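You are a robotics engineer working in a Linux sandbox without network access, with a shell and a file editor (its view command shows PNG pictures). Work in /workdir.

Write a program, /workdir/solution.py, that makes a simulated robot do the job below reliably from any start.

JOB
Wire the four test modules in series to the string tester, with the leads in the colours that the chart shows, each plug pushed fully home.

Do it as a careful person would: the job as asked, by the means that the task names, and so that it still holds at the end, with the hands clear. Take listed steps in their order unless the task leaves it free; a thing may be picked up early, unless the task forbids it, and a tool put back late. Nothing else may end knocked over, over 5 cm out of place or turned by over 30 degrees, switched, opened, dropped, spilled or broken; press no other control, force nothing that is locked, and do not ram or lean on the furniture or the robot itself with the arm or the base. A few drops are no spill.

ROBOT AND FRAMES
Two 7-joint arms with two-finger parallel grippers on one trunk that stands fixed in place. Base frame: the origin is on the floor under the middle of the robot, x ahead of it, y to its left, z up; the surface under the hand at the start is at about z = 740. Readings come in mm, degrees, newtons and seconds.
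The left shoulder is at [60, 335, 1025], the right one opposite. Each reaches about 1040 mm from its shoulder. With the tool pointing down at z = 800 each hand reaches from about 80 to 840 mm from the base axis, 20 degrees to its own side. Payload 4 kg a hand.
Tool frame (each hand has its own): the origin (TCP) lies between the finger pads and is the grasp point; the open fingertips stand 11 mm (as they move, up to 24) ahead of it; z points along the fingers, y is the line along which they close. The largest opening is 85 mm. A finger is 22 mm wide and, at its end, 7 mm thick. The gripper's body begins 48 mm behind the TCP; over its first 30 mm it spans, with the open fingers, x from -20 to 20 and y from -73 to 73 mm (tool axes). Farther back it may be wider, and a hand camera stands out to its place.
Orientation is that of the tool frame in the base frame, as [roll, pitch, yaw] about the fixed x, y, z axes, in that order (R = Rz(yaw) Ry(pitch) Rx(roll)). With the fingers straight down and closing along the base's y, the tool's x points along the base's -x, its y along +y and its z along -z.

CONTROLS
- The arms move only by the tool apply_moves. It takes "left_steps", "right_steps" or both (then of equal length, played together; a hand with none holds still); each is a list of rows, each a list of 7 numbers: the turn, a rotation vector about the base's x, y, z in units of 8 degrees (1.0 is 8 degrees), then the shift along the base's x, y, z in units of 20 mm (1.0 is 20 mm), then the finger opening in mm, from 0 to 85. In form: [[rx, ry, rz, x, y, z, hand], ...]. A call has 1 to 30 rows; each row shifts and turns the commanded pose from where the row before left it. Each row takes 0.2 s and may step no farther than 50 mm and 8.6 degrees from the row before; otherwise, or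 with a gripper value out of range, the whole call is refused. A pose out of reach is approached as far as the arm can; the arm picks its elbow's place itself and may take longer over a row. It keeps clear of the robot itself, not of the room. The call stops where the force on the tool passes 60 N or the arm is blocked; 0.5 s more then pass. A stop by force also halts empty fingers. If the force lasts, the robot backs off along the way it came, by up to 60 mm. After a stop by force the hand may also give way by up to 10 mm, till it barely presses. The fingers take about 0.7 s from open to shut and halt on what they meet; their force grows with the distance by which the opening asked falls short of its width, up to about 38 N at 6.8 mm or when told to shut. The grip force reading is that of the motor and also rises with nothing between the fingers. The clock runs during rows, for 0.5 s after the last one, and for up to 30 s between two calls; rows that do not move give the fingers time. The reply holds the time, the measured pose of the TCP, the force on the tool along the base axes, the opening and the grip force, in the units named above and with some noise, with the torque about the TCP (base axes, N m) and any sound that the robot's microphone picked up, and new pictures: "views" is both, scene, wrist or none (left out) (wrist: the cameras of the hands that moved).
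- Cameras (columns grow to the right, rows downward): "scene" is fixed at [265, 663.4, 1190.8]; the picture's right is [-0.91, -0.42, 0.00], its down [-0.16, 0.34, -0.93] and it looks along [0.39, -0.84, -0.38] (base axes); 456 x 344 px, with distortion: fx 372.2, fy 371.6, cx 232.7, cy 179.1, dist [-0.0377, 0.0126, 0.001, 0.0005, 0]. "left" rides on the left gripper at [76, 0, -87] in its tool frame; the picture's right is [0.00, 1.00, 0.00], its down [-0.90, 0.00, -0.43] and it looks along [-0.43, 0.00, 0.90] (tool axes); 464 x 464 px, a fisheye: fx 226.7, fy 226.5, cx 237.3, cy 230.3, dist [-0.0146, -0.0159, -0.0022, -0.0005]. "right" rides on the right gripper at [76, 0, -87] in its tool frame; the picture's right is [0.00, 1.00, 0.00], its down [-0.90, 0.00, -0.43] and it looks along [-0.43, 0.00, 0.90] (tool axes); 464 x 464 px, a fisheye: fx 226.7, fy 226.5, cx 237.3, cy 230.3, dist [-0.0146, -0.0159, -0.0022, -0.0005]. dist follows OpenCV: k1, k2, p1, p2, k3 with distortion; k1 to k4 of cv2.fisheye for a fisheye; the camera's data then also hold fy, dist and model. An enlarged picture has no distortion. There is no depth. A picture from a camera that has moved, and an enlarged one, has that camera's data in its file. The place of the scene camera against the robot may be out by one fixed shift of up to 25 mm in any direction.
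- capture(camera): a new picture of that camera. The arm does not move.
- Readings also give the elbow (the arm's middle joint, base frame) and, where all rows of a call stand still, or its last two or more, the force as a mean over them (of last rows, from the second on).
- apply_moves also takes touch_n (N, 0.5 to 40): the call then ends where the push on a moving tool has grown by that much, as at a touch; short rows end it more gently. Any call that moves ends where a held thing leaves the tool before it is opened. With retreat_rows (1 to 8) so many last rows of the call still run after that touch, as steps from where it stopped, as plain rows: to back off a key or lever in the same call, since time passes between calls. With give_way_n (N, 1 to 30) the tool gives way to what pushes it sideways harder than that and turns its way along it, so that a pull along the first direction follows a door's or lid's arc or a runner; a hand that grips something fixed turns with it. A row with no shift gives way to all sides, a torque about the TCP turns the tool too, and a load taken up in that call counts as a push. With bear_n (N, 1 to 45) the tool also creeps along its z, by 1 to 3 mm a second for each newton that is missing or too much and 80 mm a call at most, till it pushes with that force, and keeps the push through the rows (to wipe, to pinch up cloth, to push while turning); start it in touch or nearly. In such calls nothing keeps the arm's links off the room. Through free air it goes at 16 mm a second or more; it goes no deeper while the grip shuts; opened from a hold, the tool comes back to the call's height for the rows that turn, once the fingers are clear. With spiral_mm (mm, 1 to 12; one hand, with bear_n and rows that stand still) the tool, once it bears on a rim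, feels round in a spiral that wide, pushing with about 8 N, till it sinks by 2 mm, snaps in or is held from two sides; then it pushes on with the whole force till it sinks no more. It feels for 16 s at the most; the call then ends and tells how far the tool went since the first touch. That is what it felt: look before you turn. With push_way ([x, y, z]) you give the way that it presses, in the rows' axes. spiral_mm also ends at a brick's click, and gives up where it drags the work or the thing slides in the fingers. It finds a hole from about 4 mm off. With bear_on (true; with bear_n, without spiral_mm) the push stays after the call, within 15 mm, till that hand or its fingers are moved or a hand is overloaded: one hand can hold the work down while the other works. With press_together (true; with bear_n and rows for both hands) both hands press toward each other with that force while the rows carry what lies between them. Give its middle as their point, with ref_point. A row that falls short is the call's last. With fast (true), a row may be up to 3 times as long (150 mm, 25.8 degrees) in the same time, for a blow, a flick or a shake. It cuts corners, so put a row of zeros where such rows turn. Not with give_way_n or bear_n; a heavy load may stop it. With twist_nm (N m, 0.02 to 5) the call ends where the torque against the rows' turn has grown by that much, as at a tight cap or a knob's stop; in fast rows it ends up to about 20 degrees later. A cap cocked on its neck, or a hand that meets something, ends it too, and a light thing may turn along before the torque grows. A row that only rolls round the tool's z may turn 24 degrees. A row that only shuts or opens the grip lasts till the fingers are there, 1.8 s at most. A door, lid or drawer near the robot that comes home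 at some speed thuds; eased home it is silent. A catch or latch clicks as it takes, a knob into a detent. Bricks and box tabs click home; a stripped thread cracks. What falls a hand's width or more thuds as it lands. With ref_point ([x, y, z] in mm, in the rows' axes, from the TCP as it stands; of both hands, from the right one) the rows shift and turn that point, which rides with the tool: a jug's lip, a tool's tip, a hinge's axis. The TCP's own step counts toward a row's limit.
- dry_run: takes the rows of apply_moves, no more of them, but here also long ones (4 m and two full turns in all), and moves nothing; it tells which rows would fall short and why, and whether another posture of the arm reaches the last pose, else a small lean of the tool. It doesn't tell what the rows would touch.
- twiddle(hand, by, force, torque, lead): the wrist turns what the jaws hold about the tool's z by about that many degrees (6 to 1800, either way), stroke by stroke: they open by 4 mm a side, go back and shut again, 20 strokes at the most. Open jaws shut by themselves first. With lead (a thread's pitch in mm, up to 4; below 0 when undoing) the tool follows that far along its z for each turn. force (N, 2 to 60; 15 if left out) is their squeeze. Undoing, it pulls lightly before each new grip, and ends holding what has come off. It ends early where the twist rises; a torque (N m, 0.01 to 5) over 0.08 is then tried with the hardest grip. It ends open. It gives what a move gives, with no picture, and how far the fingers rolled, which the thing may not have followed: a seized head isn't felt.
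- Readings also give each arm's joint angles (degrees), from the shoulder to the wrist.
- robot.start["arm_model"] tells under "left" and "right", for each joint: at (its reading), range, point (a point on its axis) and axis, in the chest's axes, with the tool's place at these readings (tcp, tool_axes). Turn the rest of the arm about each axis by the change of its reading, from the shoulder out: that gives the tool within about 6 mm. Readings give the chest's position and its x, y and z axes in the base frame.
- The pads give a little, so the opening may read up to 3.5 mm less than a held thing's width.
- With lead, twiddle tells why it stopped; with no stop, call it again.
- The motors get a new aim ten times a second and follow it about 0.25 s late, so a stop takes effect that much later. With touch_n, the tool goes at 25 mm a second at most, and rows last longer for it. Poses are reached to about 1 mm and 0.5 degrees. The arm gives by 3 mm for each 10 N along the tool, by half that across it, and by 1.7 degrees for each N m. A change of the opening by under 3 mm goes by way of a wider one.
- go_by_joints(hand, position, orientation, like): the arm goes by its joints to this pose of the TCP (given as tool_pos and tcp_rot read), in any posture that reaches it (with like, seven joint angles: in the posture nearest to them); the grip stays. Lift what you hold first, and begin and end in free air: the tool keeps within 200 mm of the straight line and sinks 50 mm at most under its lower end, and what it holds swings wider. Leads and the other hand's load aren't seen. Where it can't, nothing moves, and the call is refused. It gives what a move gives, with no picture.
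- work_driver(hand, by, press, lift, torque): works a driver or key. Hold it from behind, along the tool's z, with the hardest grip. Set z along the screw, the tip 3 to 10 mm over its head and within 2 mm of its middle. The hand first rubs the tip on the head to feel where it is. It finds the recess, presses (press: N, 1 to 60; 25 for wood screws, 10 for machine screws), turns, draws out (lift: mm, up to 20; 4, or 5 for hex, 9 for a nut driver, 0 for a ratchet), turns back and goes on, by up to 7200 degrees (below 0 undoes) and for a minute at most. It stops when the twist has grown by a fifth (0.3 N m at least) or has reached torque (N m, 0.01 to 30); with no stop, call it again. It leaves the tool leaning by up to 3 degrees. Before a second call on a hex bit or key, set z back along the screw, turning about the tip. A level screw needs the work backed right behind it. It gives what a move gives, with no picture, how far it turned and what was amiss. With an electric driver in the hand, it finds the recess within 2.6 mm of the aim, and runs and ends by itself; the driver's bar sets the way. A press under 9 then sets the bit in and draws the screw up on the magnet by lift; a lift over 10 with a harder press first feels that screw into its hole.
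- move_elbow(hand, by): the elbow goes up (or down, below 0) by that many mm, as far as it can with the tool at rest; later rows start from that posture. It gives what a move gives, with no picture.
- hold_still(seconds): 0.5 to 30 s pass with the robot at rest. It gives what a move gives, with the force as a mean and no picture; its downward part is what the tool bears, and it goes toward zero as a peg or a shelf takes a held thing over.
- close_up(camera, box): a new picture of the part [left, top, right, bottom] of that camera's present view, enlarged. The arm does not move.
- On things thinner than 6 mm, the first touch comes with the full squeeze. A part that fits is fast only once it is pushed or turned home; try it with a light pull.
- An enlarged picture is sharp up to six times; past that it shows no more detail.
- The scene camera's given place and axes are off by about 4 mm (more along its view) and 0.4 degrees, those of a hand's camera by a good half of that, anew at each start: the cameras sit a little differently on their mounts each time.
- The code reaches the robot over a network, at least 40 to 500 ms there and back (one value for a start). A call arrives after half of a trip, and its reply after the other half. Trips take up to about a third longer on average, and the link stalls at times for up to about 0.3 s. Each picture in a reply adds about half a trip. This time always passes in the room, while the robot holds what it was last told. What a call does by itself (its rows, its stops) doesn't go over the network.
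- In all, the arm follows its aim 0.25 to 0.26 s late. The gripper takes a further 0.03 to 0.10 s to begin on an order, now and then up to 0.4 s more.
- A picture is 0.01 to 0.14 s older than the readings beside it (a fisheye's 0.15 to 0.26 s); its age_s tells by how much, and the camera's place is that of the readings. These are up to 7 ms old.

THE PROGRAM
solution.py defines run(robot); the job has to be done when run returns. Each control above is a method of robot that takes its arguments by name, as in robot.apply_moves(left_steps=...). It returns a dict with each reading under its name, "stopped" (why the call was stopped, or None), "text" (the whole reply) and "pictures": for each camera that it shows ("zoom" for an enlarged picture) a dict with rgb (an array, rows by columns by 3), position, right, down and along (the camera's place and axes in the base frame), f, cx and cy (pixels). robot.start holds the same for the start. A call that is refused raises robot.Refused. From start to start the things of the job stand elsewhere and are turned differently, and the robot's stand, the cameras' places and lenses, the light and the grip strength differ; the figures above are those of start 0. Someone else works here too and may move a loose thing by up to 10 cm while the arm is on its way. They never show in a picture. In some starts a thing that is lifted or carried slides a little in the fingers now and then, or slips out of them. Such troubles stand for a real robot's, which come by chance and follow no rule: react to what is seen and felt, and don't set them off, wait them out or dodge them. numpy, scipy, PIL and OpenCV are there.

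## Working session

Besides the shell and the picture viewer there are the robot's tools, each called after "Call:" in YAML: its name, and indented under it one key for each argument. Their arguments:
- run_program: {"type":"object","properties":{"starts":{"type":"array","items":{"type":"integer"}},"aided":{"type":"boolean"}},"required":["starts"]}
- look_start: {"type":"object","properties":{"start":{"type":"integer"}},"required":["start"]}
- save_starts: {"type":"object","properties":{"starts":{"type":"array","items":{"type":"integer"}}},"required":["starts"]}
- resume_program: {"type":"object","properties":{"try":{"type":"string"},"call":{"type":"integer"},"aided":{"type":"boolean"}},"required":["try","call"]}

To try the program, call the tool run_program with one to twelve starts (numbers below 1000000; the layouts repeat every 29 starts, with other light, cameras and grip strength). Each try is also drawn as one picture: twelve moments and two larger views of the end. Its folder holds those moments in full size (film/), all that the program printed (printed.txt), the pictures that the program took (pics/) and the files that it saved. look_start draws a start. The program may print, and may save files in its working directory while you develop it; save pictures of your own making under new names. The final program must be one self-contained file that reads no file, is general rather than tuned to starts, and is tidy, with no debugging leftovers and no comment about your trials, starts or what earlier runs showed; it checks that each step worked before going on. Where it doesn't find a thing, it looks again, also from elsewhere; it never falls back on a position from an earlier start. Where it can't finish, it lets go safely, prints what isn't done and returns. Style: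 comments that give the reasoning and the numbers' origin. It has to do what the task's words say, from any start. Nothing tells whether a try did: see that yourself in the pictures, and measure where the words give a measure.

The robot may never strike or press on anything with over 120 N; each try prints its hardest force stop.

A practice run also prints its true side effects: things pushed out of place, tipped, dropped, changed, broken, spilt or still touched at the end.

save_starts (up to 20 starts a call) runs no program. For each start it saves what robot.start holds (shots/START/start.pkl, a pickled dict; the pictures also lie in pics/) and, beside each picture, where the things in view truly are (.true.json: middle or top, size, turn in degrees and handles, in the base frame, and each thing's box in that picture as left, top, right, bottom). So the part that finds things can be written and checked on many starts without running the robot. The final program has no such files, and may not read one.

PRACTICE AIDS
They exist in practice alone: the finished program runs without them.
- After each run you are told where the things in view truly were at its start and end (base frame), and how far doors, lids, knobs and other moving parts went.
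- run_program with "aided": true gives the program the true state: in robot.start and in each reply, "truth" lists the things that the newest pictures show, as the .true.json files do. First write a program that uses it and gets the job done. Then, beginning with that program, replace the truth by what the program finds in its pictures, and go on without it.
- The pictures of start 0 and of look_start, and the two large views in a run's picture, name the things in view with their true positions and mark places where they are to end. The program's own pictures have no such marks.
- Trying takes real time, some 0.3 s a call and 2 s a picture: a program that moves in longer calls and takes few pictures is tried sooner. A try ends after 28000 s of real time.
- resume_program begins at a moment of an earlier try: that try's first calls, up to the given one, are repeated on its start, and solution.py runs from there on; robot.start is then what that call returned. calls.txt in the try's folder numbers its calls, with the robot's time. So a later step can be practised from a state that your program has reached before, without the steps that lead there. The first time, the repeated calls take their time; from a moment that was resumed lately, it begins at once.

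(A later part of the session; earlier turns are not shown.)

```bash
cd /workdir; sed -n 1,350p src/e_job.py
```

```text
# ---------------------------------------------------------------------------------- plans

def hold(angle, bite):
    """A plug's pose in the tool frame with the fingers at `angle` to its pin.

    The pads end 23 mm ahead of the TCP and are 22 mm wide.  Their lower corner passes the plug's
    axis by `bite`; the other stays 7 mm behind its front, to clear a cable on the unit at the end."""
    s, c = np.sin(np.radians(angle)), np.cos(np.radians(angle))
    axes = np.array([[-s, 0, -c], [0, 1, 0], [c, 0, -s]])
    return Pose(-axes @ [FRONT - 7 - 23 * c - 11 * s, 0, 23 * s + 11 * c - bite], axes)


def stance_for(held, centre, bearing, pitch):
    """The stance with its camera to `bearing` that puts a held plug at a place and a pitch."""
    pin = held.axes[:, 0]
    lean = pitch + np.degrees(np.arctan2(pin[2], -pin[0]))
    return stance(centre - hand_axes(bearing, lean) @ held.at, bearing, lean)


def nearest_turn(bearing, near):
    return (bearing - near + 180) % 360 - 180 + near


def post(row, hand):
    """Where a hand waits: its camera then takes in its half of the bench and the sockets."""
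    return stance(row.place([-210, 210 * hand.outward, 195]), 360, -5)


def viewpoint(target, bearing, lean, distance):
    """The stance whose camera has the target at that distance, just above the fingers."""
    return stance(target - hand_axes(bearing, lean) @ (CAMERA + distance * SIGHT), bearing, lean)


def footprint(where, z):
    """Points at the height z under the fingertips of a stance, all the way as they shut."""
    points = pose_of(where).place([[x, y, 23] for x in range(-12, 13, 3) for y in (-17, -13, -10, 10, 13, 17)])
    return points * [1, 1, 0] + z * UP


class Plan:
    """One way for a hand to take a plug to its socket.  The hand's bearing at the plug is counted
    from `near`; at the socket the hand faces the row, but for `skew` degrees."""

    def __init__(self, rig, hand, plug, socket, angle, bite, near, skew):
        self.hand, self.plug, self.socket, self.angle, self.skew = hand, plug, socket, angle, skew
        self.held = hold(angle, bite)
        bearing, pitch = angles_of(plug.pose.axes[:, 0])
        self.grasp = stance_for(self.held, plug.pose.at, nearest_turn(bearing + 180, near), pitch)
        self.look = raised(self.grasp, 65)      # from here the whole plug shows above the fingers
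        self.lifted = raised(self.grasp, 55)
        self.facing = 360 + angles_of(rig.row.axes[:, 0])[0] + skew
        self.home = rig.seat(socket).at
        # Half way up and over the bare bench, which is a plain ground to measure the plug against.
        self.show = stance_for(self.held, self.home + rig.row.axes @ [-105, 0, 45], self.facing, -55)
        self.post = post(rig.row, hand)

    def seated(self, held):
        return stance_for(held, self.home, self.facing, -90)

    def way_out(self, where):
        """Back along the fingers till they are clear of the plug, then up and away."""
        back = where - [*(45 * hand_axes(*where[3:])[:, 2]), 0, 0]
        return [back, back + [-35, 0, 60, 0, 35]]

    def route(self):
        seated = self.seated(self.held)
        return [raised(self.look, 40), self.look, self.grasp, self.lifted, self.show,
                raised(seated, 45), seated, *self.way_out(seated), self.post]


def apart(a, b):
    """How unlike two sightings of plugs are; about 1 for 30 mm or 45 degrees.  A plug with no score
    was not seen but only put there, so its place is rough and its turn unknown."""
    distance = np.linalg.norm((a.pose.at - b.pose.at)[:2])
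    if not (a.score and b.score):
        return distance / 60
    return distance / 30 + np.linalg.norm(a.pose.axes[:, 0] - b.pose.axes[:, 0]) / 0.8


class Lead:
    """A lead: its loose plugs as last seen (None: not yet), and its two sockets once it is begun."""

    def __init__(self, colour):
        self.colour, self.ends, self.sockets = colour, [None, None], ()

    def doubt(self, ends):
        """How unlikely it is that these sightings are its plugs.  A lead lies where it was last
        seen, or else as it was laid out: doubled, with its plugs side by side and 42 mm apart."""
        moved = sum(3 if new is None else 2.5 if old is None else min(2.5, apart(old, new))
                    for old, new in zip(self.ends, ends))
        if len(ends) < 2 or None in ends:
            return moved
        a, b = (plug.pose for plug in ends)
        odd = min(4, abs(np.linalg.norm(a.at - b.at) - 42) / 25 + np.linalg.norm(a.axes[:, 0] - b.axes[:, 0]) / 0.6)
        return min(moved, 1.5 + odd) + 0.2 * odd


def recognise(leads, plugs):
    """Shares out sightings among the leads of their colour in the likeliest way.  A lead that is
    in at one end gets its other plug only if no other is about as likely."""
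    def share(order):
        order = iter(order)
        shares = [[next(order) for _ in lead.ends] for lead in leads]
        return sum(lead.doubt(ends) for lead, ends in zip(leads, shares)), shares

    unseen = [None] * (sum(len(lead.ends) for lead in leads) - len(plugs))
    ways = sorted(map(share, itertools.permutations(plugs + unseen)), key=lambda way: way[0])
    least, best = ways[0]
    for i, lead in enumerate(leads):
        lead.margin = min([doubt - least for doubt, shares in ways if set(shares[i]) != set(best[i])], default=9)
        if len(lead.ends) == 2 or lead.margin > 0.4:
            lead.ends = [new or old for old, new in zip(lead.ends, best[i])]


# ---------------------------------------------------------------------------------- the job

class Job:
    def __init__(self, robot):
        self.hands, self.leads = [Hand(robot, side) for side in HANDS], [Lead(link[0]) for link in CHART]
        self.rig, self.views, self.loose = None, [], []
        self.mishaps = []       # plugs at which an attempt failed, as they lay then

    # ------------------------------------------------------------------------------ setting up

    def set_up(self, shift):
        """Finds the sockets and calibrates both cameras on them.  `shift` varies the viewpoints."""
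        for hand in self.hands:
            # About where the hands start: from there a fisheye takes in the whole bench.
            hand.travel(stance([480, 210 * hand.outward, HIGH] + hand.mirrored(shift), 360, -8))
            view = hand.look()
            # Most of what lies just ahead of the hand is bare bench.
            patch = grid(np.arange(480, 640, 8), np.arange(0, 260, 8) * hand.outward, BENCH_Z)
            gain = BENCH_RGB / np.median(view.read(view.rgb, patch).reshape(-1, 3), 0)
            hand.gain = hand.gain * gain
            view.rgb *= gain.astype(np.float32)
        wide = [hand.wide for hand in self.hands]
        row = find_row(wide)
        if row is None:
            raise Failed("the row of sockets was not found")
        sights = []
        for hand in self.hands:
            side = hand.outward
            for y, swing, lean, distance in ((155, 40, -15, 190), (155, 0, -33, 180),
                                             (295, 0, -5, 280), (295, -45, -15, 190)):
                module = row.place([0, y * side, 0])
                where = viewpoint(module, 360 + swing * side, lean, distance + shift[2])
                if hand.has_room(where) and hand.go(where, rest=2 * SETTLE):
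                    view = hand.zoom(module, 50)
                    middles = [find_disc(view, guess) for guess in row.place(DISC_PLACES)]
                    sights += [(hand.side, view, number, view.project(middle))
                               for number, middle in enumerate(middles) if middle is not None]
            hand.go(post(row, hand), rest=SETTLE)
        if any(sum(sight[0] == side for sight in sights) < 3 for side in HANDS):
            raise Failed("too few sockets were made out to calibrate the cameras")
        row, mounts = calibrate(row, {hand.side: hand.mount for hand in self.hands}, sights)
        for hand in self.hands:
            hand.mount = mounts[hand.side]
        faces = row.place(DISC_PLACES[:, None] + circle(6, 12))
        self.rig = Rig(row, mosaic(wide, "red", faces)[0].mean(1))

    # ------------------------------------------------------------------------------ looking

    def survey(self, shift):
        """Finds the loose plugs, looking from the posts moved by `shift`."""
        rig = self.rig
        for hand in self.hands:
            hand.travel(post(rig.row, hand) + [*hand.mirrored(shift), 0, 0])
        self.views, self.loose = [hand.look() for hand in self.hands], []
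        for colour in COLOURS:
            leads = [lead for lead in self.leads if lead.colour == colour and lead.ends]
            wanted, found, plugs = sum(len(lead.ends) for lead in leads), [], []
            for hand, view in zip(self.hands, self.views if leads else ()):
                points = rig.row.at + grid(np.arange(-340, 90, 2.0), np.arange(-295, 295, 2.0) + 205 * hand.outward,
                                           HALF_WIDTH - BOX_HEIGHT)
                for plug in spot_plugs(view, colour, points, 2.0):
                    if not any(in_line(view, plug, rig.seat(socket)) for socket in rig.seated):
                        # Discs and solar cells look a little like plugs.
                        plug.score -= 0.15 * (rig.row.local(plug.pose.at)[0] > -25)
                        found.append(plug)
            for plug in distinct(found)[:wanted + 4]:
                if len(plugs) < wanted:
                    plug = plug if plug.score > 0.65 else self.examine(plug)
                    if plug.score > 0.5:
                        plugs = distinct(plugs + [plug])
            recognise(leads, plugs)
            self.loose += plugs

    def examine(self, plug):
        """The plug as an enlarged picture from the nearer hand shows it."""
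        if plug.view is not None:
            return plug
        hand = min(self.hands, key=lambda hand: abs(hand.pose.at[1] - plug.pose.at[1]))
        view = hand.zoom(plug.pose.at, 55)
        plug = measure_plug([view], plug, self.rig.bench)
        plug.view = view
        return plug

    def clutter(self, plug):
        """The share of the room for the fingers, and of the plug itself, that other things cover."""
        beside = plug.pose.place([[s, t, -5] for s in range(-20, 17, 3) for t in (-20, -16, -12, 12, 16, 20)])
        on_top = plug.pose.place([[s, 0, 7] for s in range(-28, 13, 2)])
        return covered(self.views, beside).mean() + (mosaic(self.views, plug.colour, on_top)[0] < 0.45).mean()

    def failures_at(self, plug):
        return sum(apart(plug, other) < 0.7 for other in self.mishaps)

    # ------------------------------------------------------------------------------ choosing

    def swept_up(self, lead, ends, sockets):
        """How many other plugs lie on the stretch of bench over which a lead will be drawn to its
        sockets, and so may be swept against the units."""
        corners = [plug.pose.place([along, across, 0]) for plug in ends
                   for along in (0, -CABLE[lead.colour] / 2 - 20) for across in (-20, 20)]
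        hull = cv2.convexHull(np.float32(corners + [self.rig.sockets[socket] for socket in sockets])[:, :2].copy())
        return sum(np.clip(cv2.pointPolygonTest(hull, other.pose.at[:2].tolist(), True) / 40 + 0.5, 0, 1)
                   for other in self.loose if other not in ends)

    def begun(self):
        return next((lead for lead in self.leads if len(lead.ends) == 1), None)

    def choices(self):
        """What could go in next, the best first: (lead, plug, its socket, the lead's two sockets).

        A lead is finished before the next is begun, so that the blue ones cannot get mixed up."""
        rig, lead, options = self.rig, self.begun(), []
        if lead:
            return [(lead, plug, socket, lead.sockets) for plug in lead.ends if plug in self.loose
                    for socket in lead.sockets if socket not in rig.seated]
        for colour in COLOURS:
            # From left to right, like the chart, so that no lead has to cross the bench.
            leads = [lead for lead in self.leads if lead.colour == colour and lead.ends]
            leads.sort(key=lambda lead: -np.mean([plug.pose.at[1] for plug in lead.ends if plug] or [0]))
            links = [link[1:] for link in CHART if link[0] == colour and link[1] not in rig.seated]
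            for lead, sockets in zip(leads, links):
                ends = [plug for plug in lead.ends if plug in self.loose]
                # The link past the tester has little slack, and would lie on the tester's sockets.
                taut = ("module 3 -" in sockets) * sum(f"tester {sign}" not in rig.seated for sign in "+-")
                for first, socket in itertools.product(ends, sockets):
                    # Leads on top and near the units go first.  Taking the farther plug to the
                    # socket nearer the lead's bend leaves the other plug lying as it is.
                    second = ends[ends[0] is first and len(ends) > 1]
                    bend = np.mean([plug.pose.place([-CABLE[colour] / 2, 0, 0]) for plug in ends], 0)
                    cost = (10 * self.clutter(first) + 5 * self.clutter(second) + 5 * (first is second)
                            + self.swept_up(lead, ends, sockets) + 2 * self.failures_at(first) + 0.3 * taut
                            + 0.3 * (first.pose.at[0] < second.pose.at[0]) - first.pose.at[0] / 300
                            + np.linalg.norm(bend - rig.sockets[socket]) / 400)
                    options.append((cost, lead, first, socket, sockets))
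        return [option[1:] for option in sorted(options, key=lambda option: option[0])]

    def clearance(self, plug, *stances):
        """How far the hand stays above everything but that plug on its way through the stances."""
        return self.rig.clearance(between(stances, 20), [other for other in self.loose if apart(other, plug) > 0.6])

    def deepest_plan(self, hand, plug, socket, angle, near, skew):
        """The plan with the deepest bite that clears everything.  The deepest leaves 1.7 mm under
        the fingers; the next passes over a cable, which is 4 mm thick."""
        for bite in (5.3, 2.5):
            plan = Plan(self.rig, hand, plug, socket, angle, bite, near, skew)
            cable = bite > 3 and covered([plug.view], footprint(plan.grasp, self.rig.bench + 2)).mean() > 0.04
            if not cable and self.clearance(plug, plan.look, plan.grasp) > 1:
                return plan
        return None

    def nearer_first(self, y):
        return self.hands if y > self.rig.row.at[1] else self.hands[::-1]

    def plan(self, plug, socket):
        """The best plan for a plug and the posture to begin it in; None if there is none."""
        best, most = None, 0.0
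        hands = self.nearer_first((plug.pose.at[1] + 2 * self.rig.sockets[socket][1]) / 3)
        for angle, hand, skew, near in itertools.product((66, 78, 54), hands, (0, 20), (360, 310, 410)):
            plan = self.deepest_plan(hand, plug, socket, angle, near, -skew * hand.outward)
            if (plan is None or (near != 360 and abs(plan.grasp[3] - 360) <= 180)
                    or self.rig.clearance([plan.seated(plan.held)]) < 2):
                continue
            room, posture = hand.best_posture(plan.route())
            if room > most:
                best, most = (plan, posture), room
            if room > ROOM:
                break
        return best

    # ------------------------------------------------------------------------------ one plug

    def get_ready(self, hand, posture, route):
        """Moves the idle hand aside, so that the hands stay 400 mm apart, and takes the posture."""
        idle = self.hands[hand is self.hands[0]]
        needed = max(idle.outward * where[1] for where in route) + 400
        if idle.outward * idle.stance[1] < needed - 30:
            idle.travel(stance([idle.stance[0] - 50, idle.outward * needed, idle.stance[2] + 30], 360, 0))
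        hand.take_posture(posture)

    def leave(self, hand, *way):
        """Takes an empty hand that way to its post, slowly enough to feel it hook a cable.  It then
        goes low in front of the row with its fingers down, so that the cable can drop off."""
        row = self.rig.row
        y = row.local(hand.pose.at)[1]
        for aside in (0, 60, -60, 0):
            if hand.go(*way, post(row, hand), rest=SETTLE, touch_n=TAUT) or not hand.reply["stopped"]:
                return
            way = [stance(row.place([-120, y + aside, 70]), 360, 0)]

    def withdraw(self, hand):
        hand.grip(OPEN)
        self.leave(hand, raised(hand.stance, max(0, self.rig.bench + 150 - hand.stance[2])))

    @staticmethod
    def close_on(hand, grasp):
        """Comes down gently on a grasp and shuts the fingers."""
        hand.must_go(raised(grasp, 18))
        hand.go(grasp + [*(hand.aim.at - hand.pose.at), 0, 0], touch_n=8)
        if hand.pose.at[2] > grasp[2] + 3:
            raise Failed("the fingers came down on something")
        hand.grip(0)

    def pick(self, plan):
        """Looks at the plug from close by and grips it.  Gives the plan as it stands then."""
        hand, views, way = plan.hand, [plan.plug.view], [raised(plan.look, 40)]
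        for _ in range(3):
            hand.must_go(*way, plan.look, rest=SETTLE)
            view = hand.zoom(plan.plug.pose.at, 45)
            plug = measure_plug(views + [view], plan.plug, self.rig.bench)
            if plug.score < 0.88 and views:     # the two views disagree: it may have been moved
                plug = best_of([plug, measure_plug([view], plan.plug, self.rig.bench)])
            if plug.score < 0.5:
                raise Failed("the plug is no longer where it was seen")
            moved, plug.view, views, way = apart(plug, plan.plug), view, [], []
            plan = self.deepest_plan(hand, plug, plan.socket, plan.angle, plan.grasp[3], plan.skew)
            if plan is None:
                raise Failed("there is no room for the fingers")
            if moved < 0.5:
                break
        self.close_on(hand, plan.grasp)
        if not 13.2 < hand.width < 17.2:        # 14 mm across its faces and 16.5 across its edges
            raise Failed(f"the fingers shut to {hand.width:.1f} mm, which is not a plug")
        return plan

    def cable_across(self, hand, socket, colours):
        """The way (x, y) in which to sweep a cable off a socket; None if none is seen to cross it."""
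        hole, ring = self.rig.sockets[socket], circle(DISC_RADIUS + 2.2, 48)    # inside the lettering
        crossings = ring[covered([hand.zoom(hole, 30)], hole + ring, colours), :2]
        if len(crossings) < 3:
            return None
        across = np.linalg.svd(crossings - crossings.mean(0))[2][1]
        if abs(across @ crossings.mean(0)) > HALF_WIDTH + 3.5:      # it passes outside the plug's corners
            return None
        # Square to the cable, and towards the unit's front or its nearer side.
        return across * np.sign(across @ [-1, 0.6 * self.rig.outer_side(socket)])

    @staticmethod
```

```bash
cd /workdir; sed -n 351,700p src/e_job.py
```

```text
    def lift(hand):
        """Slowly and straight up, which is the only way that a plug comes out of a socket."""
        hand.must_go(raised(hand.stance, 45), touch_n=35)

    def look_in_hand(self, plan, held):
        """Lifts the plug and gives its pose in the tool frame, which was `held` when last known."""
        hand = plan.hand
        self.lift(hand)
        if hand.width < 8:
            raise Failed("the plug has slipped out")
        hand.must_go(plan.show, touch_n=TAUT)
        expected = hand.pose @ held
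        view = hand.zoom(expected.place([[TIP, 0, 0], [BOOT_END, 0, 0]]), 12)
        plug = measure_held(view, plan.plug.colour, expected, hand.width)
        held = hand.pose.inverse() @ plug.pose
        # With its axis over 5 mm past the pads' ends it is held by its rounded edge, and a push frees it.
        insecure = held.place([-5, 0, 0])[2] > 28.5 or held.axes[:, 0] @ plan.held.axes[:, 0] < np.cos(np.radians(20))
        if plug.score < 0.5 or insecure or self.rig.clearance([plan.seated(held)]) < 0:
            raise Failed("the plug does not sit well in the fingers")
        return held

    def sweep(self, plan, held, way):
        """Slides the held plug's pin past the hole and so ploughs a cable off the socket.  It has to
        touch the unit, for at a height of 2 mm it rides over a cable."""
        hand, over = plan.hand, raised(plan.seated(held), TIP - FRONT)
        # Over the unit's front or side edge, which keeps the cable from springing back; any other
        # way only so far that the fingers stay short of the panel and of the next plug.
        end = np.clip(80 * np.array([*way, 0.0]), [-48, -46, 0], [17, 46, 0])
        if end[1] * self.rig.outer_side(plan.socket) < 0 or self.rig.clearance([over + [*end, 0, 0]]) < 2:
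            end[1] = np.clip(end[1], -17, 17)
        begin, beside = -16 * unit(end), 6 * np.cross(UP, unit(end))
        start = over + [*(begin + beside), 0, 0]
        hand.must_go(raised(start, 29), raised(start, 6))
        hand.go(raised(start, -3), touch_n=2)
        hand.play([[0, 0, 0, *((end - begin) / 20 / 12), 0]] * 12, bear_n=2, push_way=[0, 0, -1], touch_n=5)

    def clear_socket(self, plan, held, way):
        """Sweeps the socket that way, and again while a cable is seen on it (but for one of the held
        plug's colour, as its own may hang in that view).  Gives the plug's pose in the hand."""
        for _ in range(3):
            if way is not None:
                self.sweep(plan, held, way)
                held = self.look_in_hand(plan, held)
                way = self.cable_across(plan.hand, plan.socket, set(COLOURS) - {plan.plug.colour})
        return held

    def push_in(self, plan, held):
        """Sets the pin over the hole and pushes.  Tells whether the plug snapped in."""
        hand, tip, hole = plan.hand, held.place([TIP, 0, 0]), self.rig.sockets[plan.socket]
        touching = raised(plan.seated(held), TIP - FRONT)
        hand.must_go(raised(touching, 29), raised(touching, 5), rest=1)
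        # The arm stops up to 2 mm from its aim, but its reading is right.
        for height in (3.5, 2.5):
            miss = hole + height * UP - hand.pose.place(tip)
            if np.hypot(*miss[:2]) > 0.4:
                hand.must_go(hand.stance + [*miss, 0, 0], rest=1)
        hand.play([[0] * 7] * 3, bear_n=20, spiral_mm=4, push_way=[0, 0, -1],
                  ref_point=(hand.pose.axes @ tip).tolist())
        return "snap" in hand.reply["text"]

    def proud(self, view, socket, colour):
        """By how much a plug stands out of its socket in a view; None if none is made out."""
        seat = self.rig.seat(socket)
        plug = best_of(fit_outline([view], colour, seat.shifted(out * UP), [3, 0.4, 0.4, 0.3, 0.02, 0.02],
                                   [3, 2, 1, 1], roll) for out in (0, 6) for roll in (0, 0.5, -0.5))
        return plug.pose.at[2] - seat.at[2] if plug.score > 0.45 else None

    def insert(self, plan, held, cable):
        """Pushes the held plug in, lets go and sees that it is home.  If it is not, it is drawn out
        again and the socket is swept.  If that does not help, it is laid down."""
        hand, socket, outer = plan.hand, plan.socket, self.rig.outer_side(plan.socket)
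        try:
            for guess in (None, (-1, 0), (0, outer), (-0.7, -0.7 * outer)):
                held = self.look_in_hand(plan, held)
                if guess:
                    cable = self.cable_across(hand, socket, COLOURS)
                held = self.clear_socket(plan, held, guess if cable is None else cable)
                if self.push_in(plan, held):
                    grasp = hand.stance
                    back, away = plan.way_out(grasp)
                    hand.grip(OPEN)
                    hand.go(back, rest=SETTLE)
                    view = hand.zoom(self.rig.sockets[socket] + 22 * UP, 35)
                    if (self.proud(view, socket, plan.plug.colour) or 0) < PERCHED:
                        self.leave(hand, away)
                        return
                    hand.must_go(grasp)
                    hand.grip(0)
            self.lift(hand)
            raise Failed("the plug does not go home")
        except Failed:
            if 8 < hand.width < OPEN - 3:
                hand.go(plan.lifted, touch_n=TAUT)
                hand.go(plan.grasp, touch_n=4)
            raise

    def stands_out(self, socket, colour):
        """The least by which a plug stands out of a socket in up to three views, as a cable may hang
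        in the way; infinite if the socket is empty, and None if the plug is too hidden to measure."""
        hole, outs = self.rig.sockets[socket], []
        hand = self.nearer_first(hole[1])[0]
        for swing in (0, 20, -20):
            where = viewpoint(hole + 22 * UP, 360 + swing, -50, 260)
            self.get_ready(hand, None, [where])
            hand.travel(where)
            view = hand.zoom(hole + 22 * UP, 40)
            out = self.proud(view, socket, colour)
            if out is not None:
                outs.append(out)
                if out < HOME:
                    break
            elif vacant(view, self.rig.seat(socket)):
                return np.inf
        return min(outs, default=None)

    def put_in(self, plan, held, cable):
        """As insert; but a plug that stayed in the socket when it was to be drawn out counts as in.
        The last inspection sees whether it is home."""
        try:
            self.insert(plan, held, cable)
        except Failed:
            self.withdraw(plan.hand)
            if self.stands_out(plan.socket, plan.plug.colour) == np.inf:
                raise

    def wire(self, plan, posture):
        """Takes a loose plug to its socket."""
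        hand = plan.hand
        cable = self.cable_across(self.nearer_first(plan.home[1])[0], plan.socket, COLOURS)
        self.get_ready(hand, posture, plan.route())
        plan = self.pick(plan)
        # The fingers centre the plug and square it up as they shut.
        lay = hand.pose.inverse() @ plan.plug.pose
        self.put_in(plan, Pose(lay.at * [1, 0, 1], frame_along(lay.axes[:, 0] * [1, 0, 1], plan.held.axes[:, 2])), cable)

    # ------------------------------------------------------------------------------ awkward plugs

    def mess(self, lead, spot):
        """How bad a place on the bench is for laying a plug of a lead.  A lead that is in at one end
        is not to be pulled tight."""
        x, y, _ = self.rig.row.local(spot)
        if not (-250 < x < -95 and abs(y) < 370):
            return np.inf
        pull = sum(max(0, np.linalg.norm(spot - self.rig.sockets[socket]) - CABLE[lead.colour] + 90)
                   for socket in lead.sockets if socket in self.rig.seated)
        around = spot + np.vstack([circle(radius, 24) for radius in (8, 16, 24, 32, 40)]) - 5 * UP
        return covered(self.views, around).mean() + pull / 100

    def clear_spots(self, lead, plug):
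        """The two best places on the open bench near a plug, with how bad each is.  The way there
        should be bare too, or the plug takes along what it crosses."""
        spots, start = [], plug.pose.at * [1, 1, 0] + (self.rig.bench + HALF_WIDTH) * UP
        for shift in np.vstack([circle(radius, 16) for radius in (45, 75, 110, 180)]):
            way = start - 5 * UP + np.arange(12, np.linalg.norm(shift), 2)[:, None] * unit(shift)
            spots.append((self.mess(lead, start + shift) + len(way) / 1000 + covered(self.views, way).sum() / 50,
                          start + shift))
        return sorted(spots, key=lambda spot: spot[0])[:2]

    def look_closely(self, plug):
        """The plug as two views show it, the second from straight over it."""
        hand = self.nearer_first(plug.pose.at[1])[0]
        where = viewpoint(plug.pose.at, 360, -13, 240)
        self.get_ready(hand, None, [where])
        hand.travel(where)
        view = hand.zoom(plug.pose.at, 70)
        self.views += [view, hand.look()]
        hand.travel(post(self.rig.row, hand))
        plug = measure_plug([plug.view, view], plug, self.rig.bench)
        if plug.score < 0.5:
            raise Failed("the plug is no longer where it was seen")
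        return plug

    def ways_aside(self, plug, spot):
        """Ways to get a plug to a spot: (how awkward, where to grip, where to let go).  Any grip
        will do for that: on its body, its boot, its pin or its cable."""
        bearing, pitch = angles_of(plug.pose.axes[:, 0])
        swing = np.clip(90 - bearing % 180, -60, 60)        # a plug along the row is easy to take
        for along, flip, lean in itertools.product((-2, -27, 24, -44), (180, 0), (0, -20, 20, -40, 40)):
            point, heading = plug.pose.place([along, 0, 0]), nearest_turn(bearing + flip, 360)
            sink = 4.5 - 9 * abs(np.sin(np.radians(lean)))      # of the fingertips' middle, past the axis
            grasp = stance(point - sink * UP - 23 * hand_axes(heading, lean)[:, 2], heading, lean)
            level = heading + swing, np.clip(lean + (-pitch if flip else pitch), -30, 30)
            down = spot + along * pitched(bearing + swing, 0) - hand_axes(*level) @ pose_of(grasp).local(point)
            yield (abs(along) + abs(lean)) / 100, grasp, stance(down, *level)
        shift = (spot - plug.pose.at) * [1, 1, 0]
        for (length, point, bearing), flip in itertools.product(follow_cable(self.views, plug, self.rig.bench), (180, 0)):
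            # The plug trails behind, so the hand has to go farther by about that length.
            grasp = stance(point + 22.5 * UP, nearest_turn(bearing + flip, 360), 0)
            yield 0.3 + length / 200, grasp, grasp + [*(shift + 0.8 * length * unit(shift) + 3 * UP), 0, 0]

    def shift_lead(self, grasp, down):
        """Grips a lead at one stance and lets it go at another.  Tells whether a hand could."""
        carry = [raised(grasp, 30), raised(down, max(30, grasp[2] + 30 - down[2])), raised(down, 20)]
        route = [raised(grasp, 100), grasp, *carry, down, raised(down, 100)]
        for hand in self.nearer_first(grasp[1]) if self.rig.clearance(between([grasp, *carry], 20)) > 0 else ():
            room, posture = hand.best_posture(route)
            if room > 2:
                self.get_ready(hand, posture, route)
                hand.must_go(route[0])
                self.close_on(hand, raised(grasp, -1.5))
                if hand.width < 1:
                    raise Failed("the fingers shut on nothing")
                hand.go(*carry, touch_n=TAUT)
                hand.go(raised(hand.stance, down[2] - hand.stance[2]), touch_n=4)
                self.withdraw(hand)
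                return True
        return False

    def move_aside(self, lead, plug):
        """Moves a plug that cannot be taken where it lies onto the open bench.  Gives it as it
        should lie then, or None if there is no way."""
        ways = []
        for mess, spot in self.clear_spots(lead, plug):
            for cost, grasp, down in self.ways_aside(plug, spot):
                if self.clearance(plug, raised(grasp, 60), grasp) > 1:
                    cost += 10 * covered(self.views, footprint(grasp, grasp[2] - 22)).mean()
                    ways.append((cost + mess + abs(grasp[3] - 360) / 1000, grasp, down, spot))
        ways.sort(key=lambda way: way[0])
        # What has failed here before is passed over.
        for _, grasp, down, spot in ways[6 * max(0, self.failures_at(plug) - 2):][:16]:
            if self.shift_lead(grasp, down):
                return Plug(plug.colour, Pose(spot, np.eye(3)), 0.0)
        return None

    def replug(self, lead, socket, out, *detour):
        """Draws a plug that stands `out` too high from its socket, takes it on a detour if one is
        given, and puts it in again."""
        rig, hand = self.rig, self.nearer_first(self.rig.sockets[socket][1])[0]
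        # Should that fail, this is where it is laid down.
        lay = Pose(rig.sockets[socket] + [-130, 0, HALF_WIDTH - BOX_HEIGHT], frame_along([0, hand.outward, 0]))
        plan = Plan(rig, hand, Plug(lead.colour, lay, 0.0), socket, 66, 9, 360, 0)
        grasp = raised(plan.seated(plan.held), out)
        way_in = [*plan.way_out(grasp)[::-1], grasp]
        hand.travel(plan.post)
        self.get_ready(hand, hand.best_posture([*way_in, plan.show, *detour, plan.show])[1], way_in + list(detour))
        hand.must_go(*way_in, touch_n=TAUT)
        hand.grip(0)
        del rig.seated[socket]
        lead.ends.append(plan.plug)
        if detour:
            self.lift(hand)
            hand.go(plan.show, *detour, rest=5, touch_n=TAUT)
        self.put_in(plan, plan.held, None if detour else (-1, 0))
        lead.ends.pop()
        rig.seated[socket] = lead.colour

    def fish(self, lead):
        """Gets hold of a lead's second plug when that is hidden, wedged or not known for sure: the
        first is lifted so high that the second comes to stand under it, on the open bench."""
        socket = next(socket for socket in lead.sockets if socket in self.rig.seated)
        hole = self.rig.sockets[socket]
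        spots = hole + grid((-220, -190, -160), range(-300, 301, 30), HALF_WIDTH - BOX_HEIGHT).reshape(-1, 3)
        # Well away from the socket, so that no slack is left to fall on the plug.
        spot = min(spots, key=lambda spot: self.mess(lead, spot) - np.linalg.norm(spot - hole) / 1000)
        lead.ends = [Plug(lead.colour, Pose(spot, np.eye(3)), 0.0)]
        self.replug(lead, socket, 0, stance(spot + (CABLE[lead.colour] + 10) * UP, 360, -30))

    # ------------------------------------------------------------------------------ the whole

    def advance(self, setbacks):
        """Puts in one more plug, or moves one to where it can be taken.  Tells whether one went in."""
        examined = {}
        for lead, sighting, socket, sockets in self.choices():
            plug = examined.setdefault(sighting, (lead, None))[1] or self.examine(sighting)
            examined[sighting] = lead, plug
            found = plug.score > 0.5 and self.failures_at(plug) < 2 and self.plan(plug, socket)
            if found:
                self.mishaps.append(plug)
                self.wire(*found)
                self.mishaps.pop()
                lead.ends.remove(sighting)
                lead.sockets, self.rig.seated[socket] = sockets, lead.colour
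                return True
        begun = self.begun()
        awkward = [(self.clear_spots(lead, plug)[0][0] + self.failures_at(plug) / 5, lead, sighting, plug)
                   for sighting, (lead, plug) in examined.items()
                   if plug.score > 0.5 and not (begun and self.failures_at(plug) > 3)]
        if awkward:
            _, lead, sighting, plug = min(awkward, key=lambda option: option[0])
            self.mishaps.append(plug)
            moved = self.move_aside(lead, self.look_closely(plug))
            if moved:
                lead.ends[lead.ends.index(sighting)] = moved
                return False
        # A plug that is not seen is first looked for from elsewhere.
        if not (begun and (examined or setbacks % 2)):
            raise Failed("the next plug was not found, or leaves no room for the fingers")
        self.fish(begun)
        return False

    def inspect(self):
        """Looks at every plug once more, since later leads may have tugged at it.  One that is not
        home is put in again, or counts as loose if it has come out.  Tells whether all were home."""
        home = True
        for socket in sorted(self.rig.seated, key=lambda socket: self.rig.sockets[socket][1]):
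            lead = next(lead for lead in self.leads if socket in lead.sockets)
            out = self.stands_out(socket, lead.colour)
            if out == np.inf:
                del self.rig.seated[socket]
                lead.ends.append(None)
                return False
            if out is not None and out >= HOME:
                self.replug(lead, socket, out)
                home = False
        return home

    def work(self):
        setbacks = inspections = 0
        while setbacks < 15 and inspections < 5:
            # After a setback the hands look from somewhere else.
            shift = ((0, 0, 0), (-50, 40, 10), (30, -50, 30))[setbacks % 3]
            try:
                if self.rig is None:
                    self.set_up(shift)
                elif not any(lead.ends for lead in self.leads):
                    inspections += 1
                    if self.inspect():
                        return
                else:
                    self.survey(shift)
                    setbacks = 0 if self.advance(setbacks) else setbacks + 1
            except Failed as failure:
                print("Trying again:", failure)
                setbacks += 1
                self.clear_off()
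        raise Failed("trying again did not help")

    def clear_off(self):
        """Opens the hands that are down, which hold nothing aloft by now, and takes them away."""
        for hand in self.hands if self.rig else ():
            if hand.opening != OPEN or hand.stance[2] < self.rig.bench + 200:
                self.withdraw(hand)

    def missing(self):
        seated = self.rig.seated if self.rig else ()
        return [f"{link[0]} plug in {socket}" for link in CHART for socket in link[1:] if socket not in seated]


def run(robot):
    job = Job(robot)
    try:
        job.work()
    except (Failed, robot.Refused) as failure:
        print(f"Stopped, as {failure}.  Not done:", ", ".join(job.missing()) or "the last check of the plugs")
    job.clear_off()
```

```bash
cd /workdir; cp -r src dev/src_v5; awk 'length>108{print FILENAME":"FNR": "length}' src/*.py | wc -l; awk 'length>110{print FILENAME":"FNR": "length": "$0}' src/*.py; cat dev/ed.py; python3 -m pyflakes --version 2>&1 | head -1
```

```text
26
src/b_vision.py:235: 112:         strength[front] = (read_pixels(view.tint("dark"), inner) - read_pixels(view.tint("dark"), outer))[front]
src/b_vision.py:269: 120:     return Plug(colour, pose.nudged(step * slack * [1, 1, 1, 0, 1, 1]), hits.sum() / max(len(hits), 25 if held else 50))
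src/e_job.py:36: 111:     points = pose_of(where).place([[x, y, 23] for x in range(-12, 13, 3) for y in (-17, -13, -10, 10, 13, 17)])
src/e_job.py:94: 116:         odd = min(4, abs(np.linalg.norm(a.at - b.at) - 42) / 25 + np.linalg.norm(a.axes[:, 0] - b.axes[:, 0]) / 0.6)
src/e_job.py:110: 113:         lead.margin = min([doubt - least for doubt, shares in ways if set(shares[i]) != set(best[i])], default=9)
src/e_job.py:173: 116:                 points = rig.row.at + grid(np.arange(-340, 90, 2.0), np.arange(-295, 295, 2.0) + 205 * hand.outward,
src/e_job.py:214: 115:         hull = cv2.convexHull(np.float32(corners + [self.rig.sockets[socket] for socket in sockets])[:, :2].copy())
src/e_job.py:252: 116:         return self.rig.clearance(between(stances, 20), [other for other in self.loose if apart(other, plug) > 0.6])
src/e_job.py:367: 118:         insecure = held.place([-5, 0, 0])[2] > 28.5 or held.axes[:, 0] @ plan.held.axes[:, 0] < np.cos(np.radians(20))
src/e_job.py:484: 121:         self.put_in(plan, Pose(lay.at * [1, 0, 1], frame_along(lay.axes[:, 0] * [1, 0, 1], plan.held.axes[:, 2])), cable)
src/e_job.py:505: 113:             spots.append((self.mess(lead, start + shift) + len(way) / 1000 + covered(self.views, way).sum() / 50,
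src/e_job.py:533: 111:             down = spot + along * pitched(bearing + swing, 0) - hand_axes(*level) @ pose_of(grasp).local(point)
src/e_job.py:536: 122:         for (length, point, bearing), flip in itertools.product(follow_cable(self.views, plug, self.rig.bench), (180, 0)):
src/e_job.py:545: 112:         for hand in self.nearer_first(grasp[1]) if self.rig.clearance(between([grasp, *carry], 20)) > 0 else ():
src/e_job.py:580: 111:         lay = Pose(rig.sockets[socket] + [-130, 0, HALF_WIDTH - BOX_HEIGHT], frame_along([0, hand.outward, 0]))
src/e_job.py:585: 115:         self.get_ready(hand, hand.best_posture([*way_in, plan.show, *detour, plan.show])[1], way_in + list(detour))
src/e_job.py:686: 111:         return [f"{link[0]} plug in {socket}" for link in CHART for socket in link[1:] if socket not in seated]
class F:
    def __init__(s,p): s.p='/workdir/'+p; s.s=open(s.p).read()
    def sub(s,a,b):
        assert s.s.count(a)==1,(a,s.s.count(a)); s.s=s.s.replace(a,b); return s
    def between(s,a,b,new):
        i=s.s.index(a); j=s.s.index(b,i) if b else len(s.s); s.s=s.s[:i]+new+s.s[j:]; return s
    def __enter__(s): return s
    def __exit__(s,t,*a):
        if t is None: open(s.p,'w').write(s.s)
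python3.13: No module named pyflakes
```

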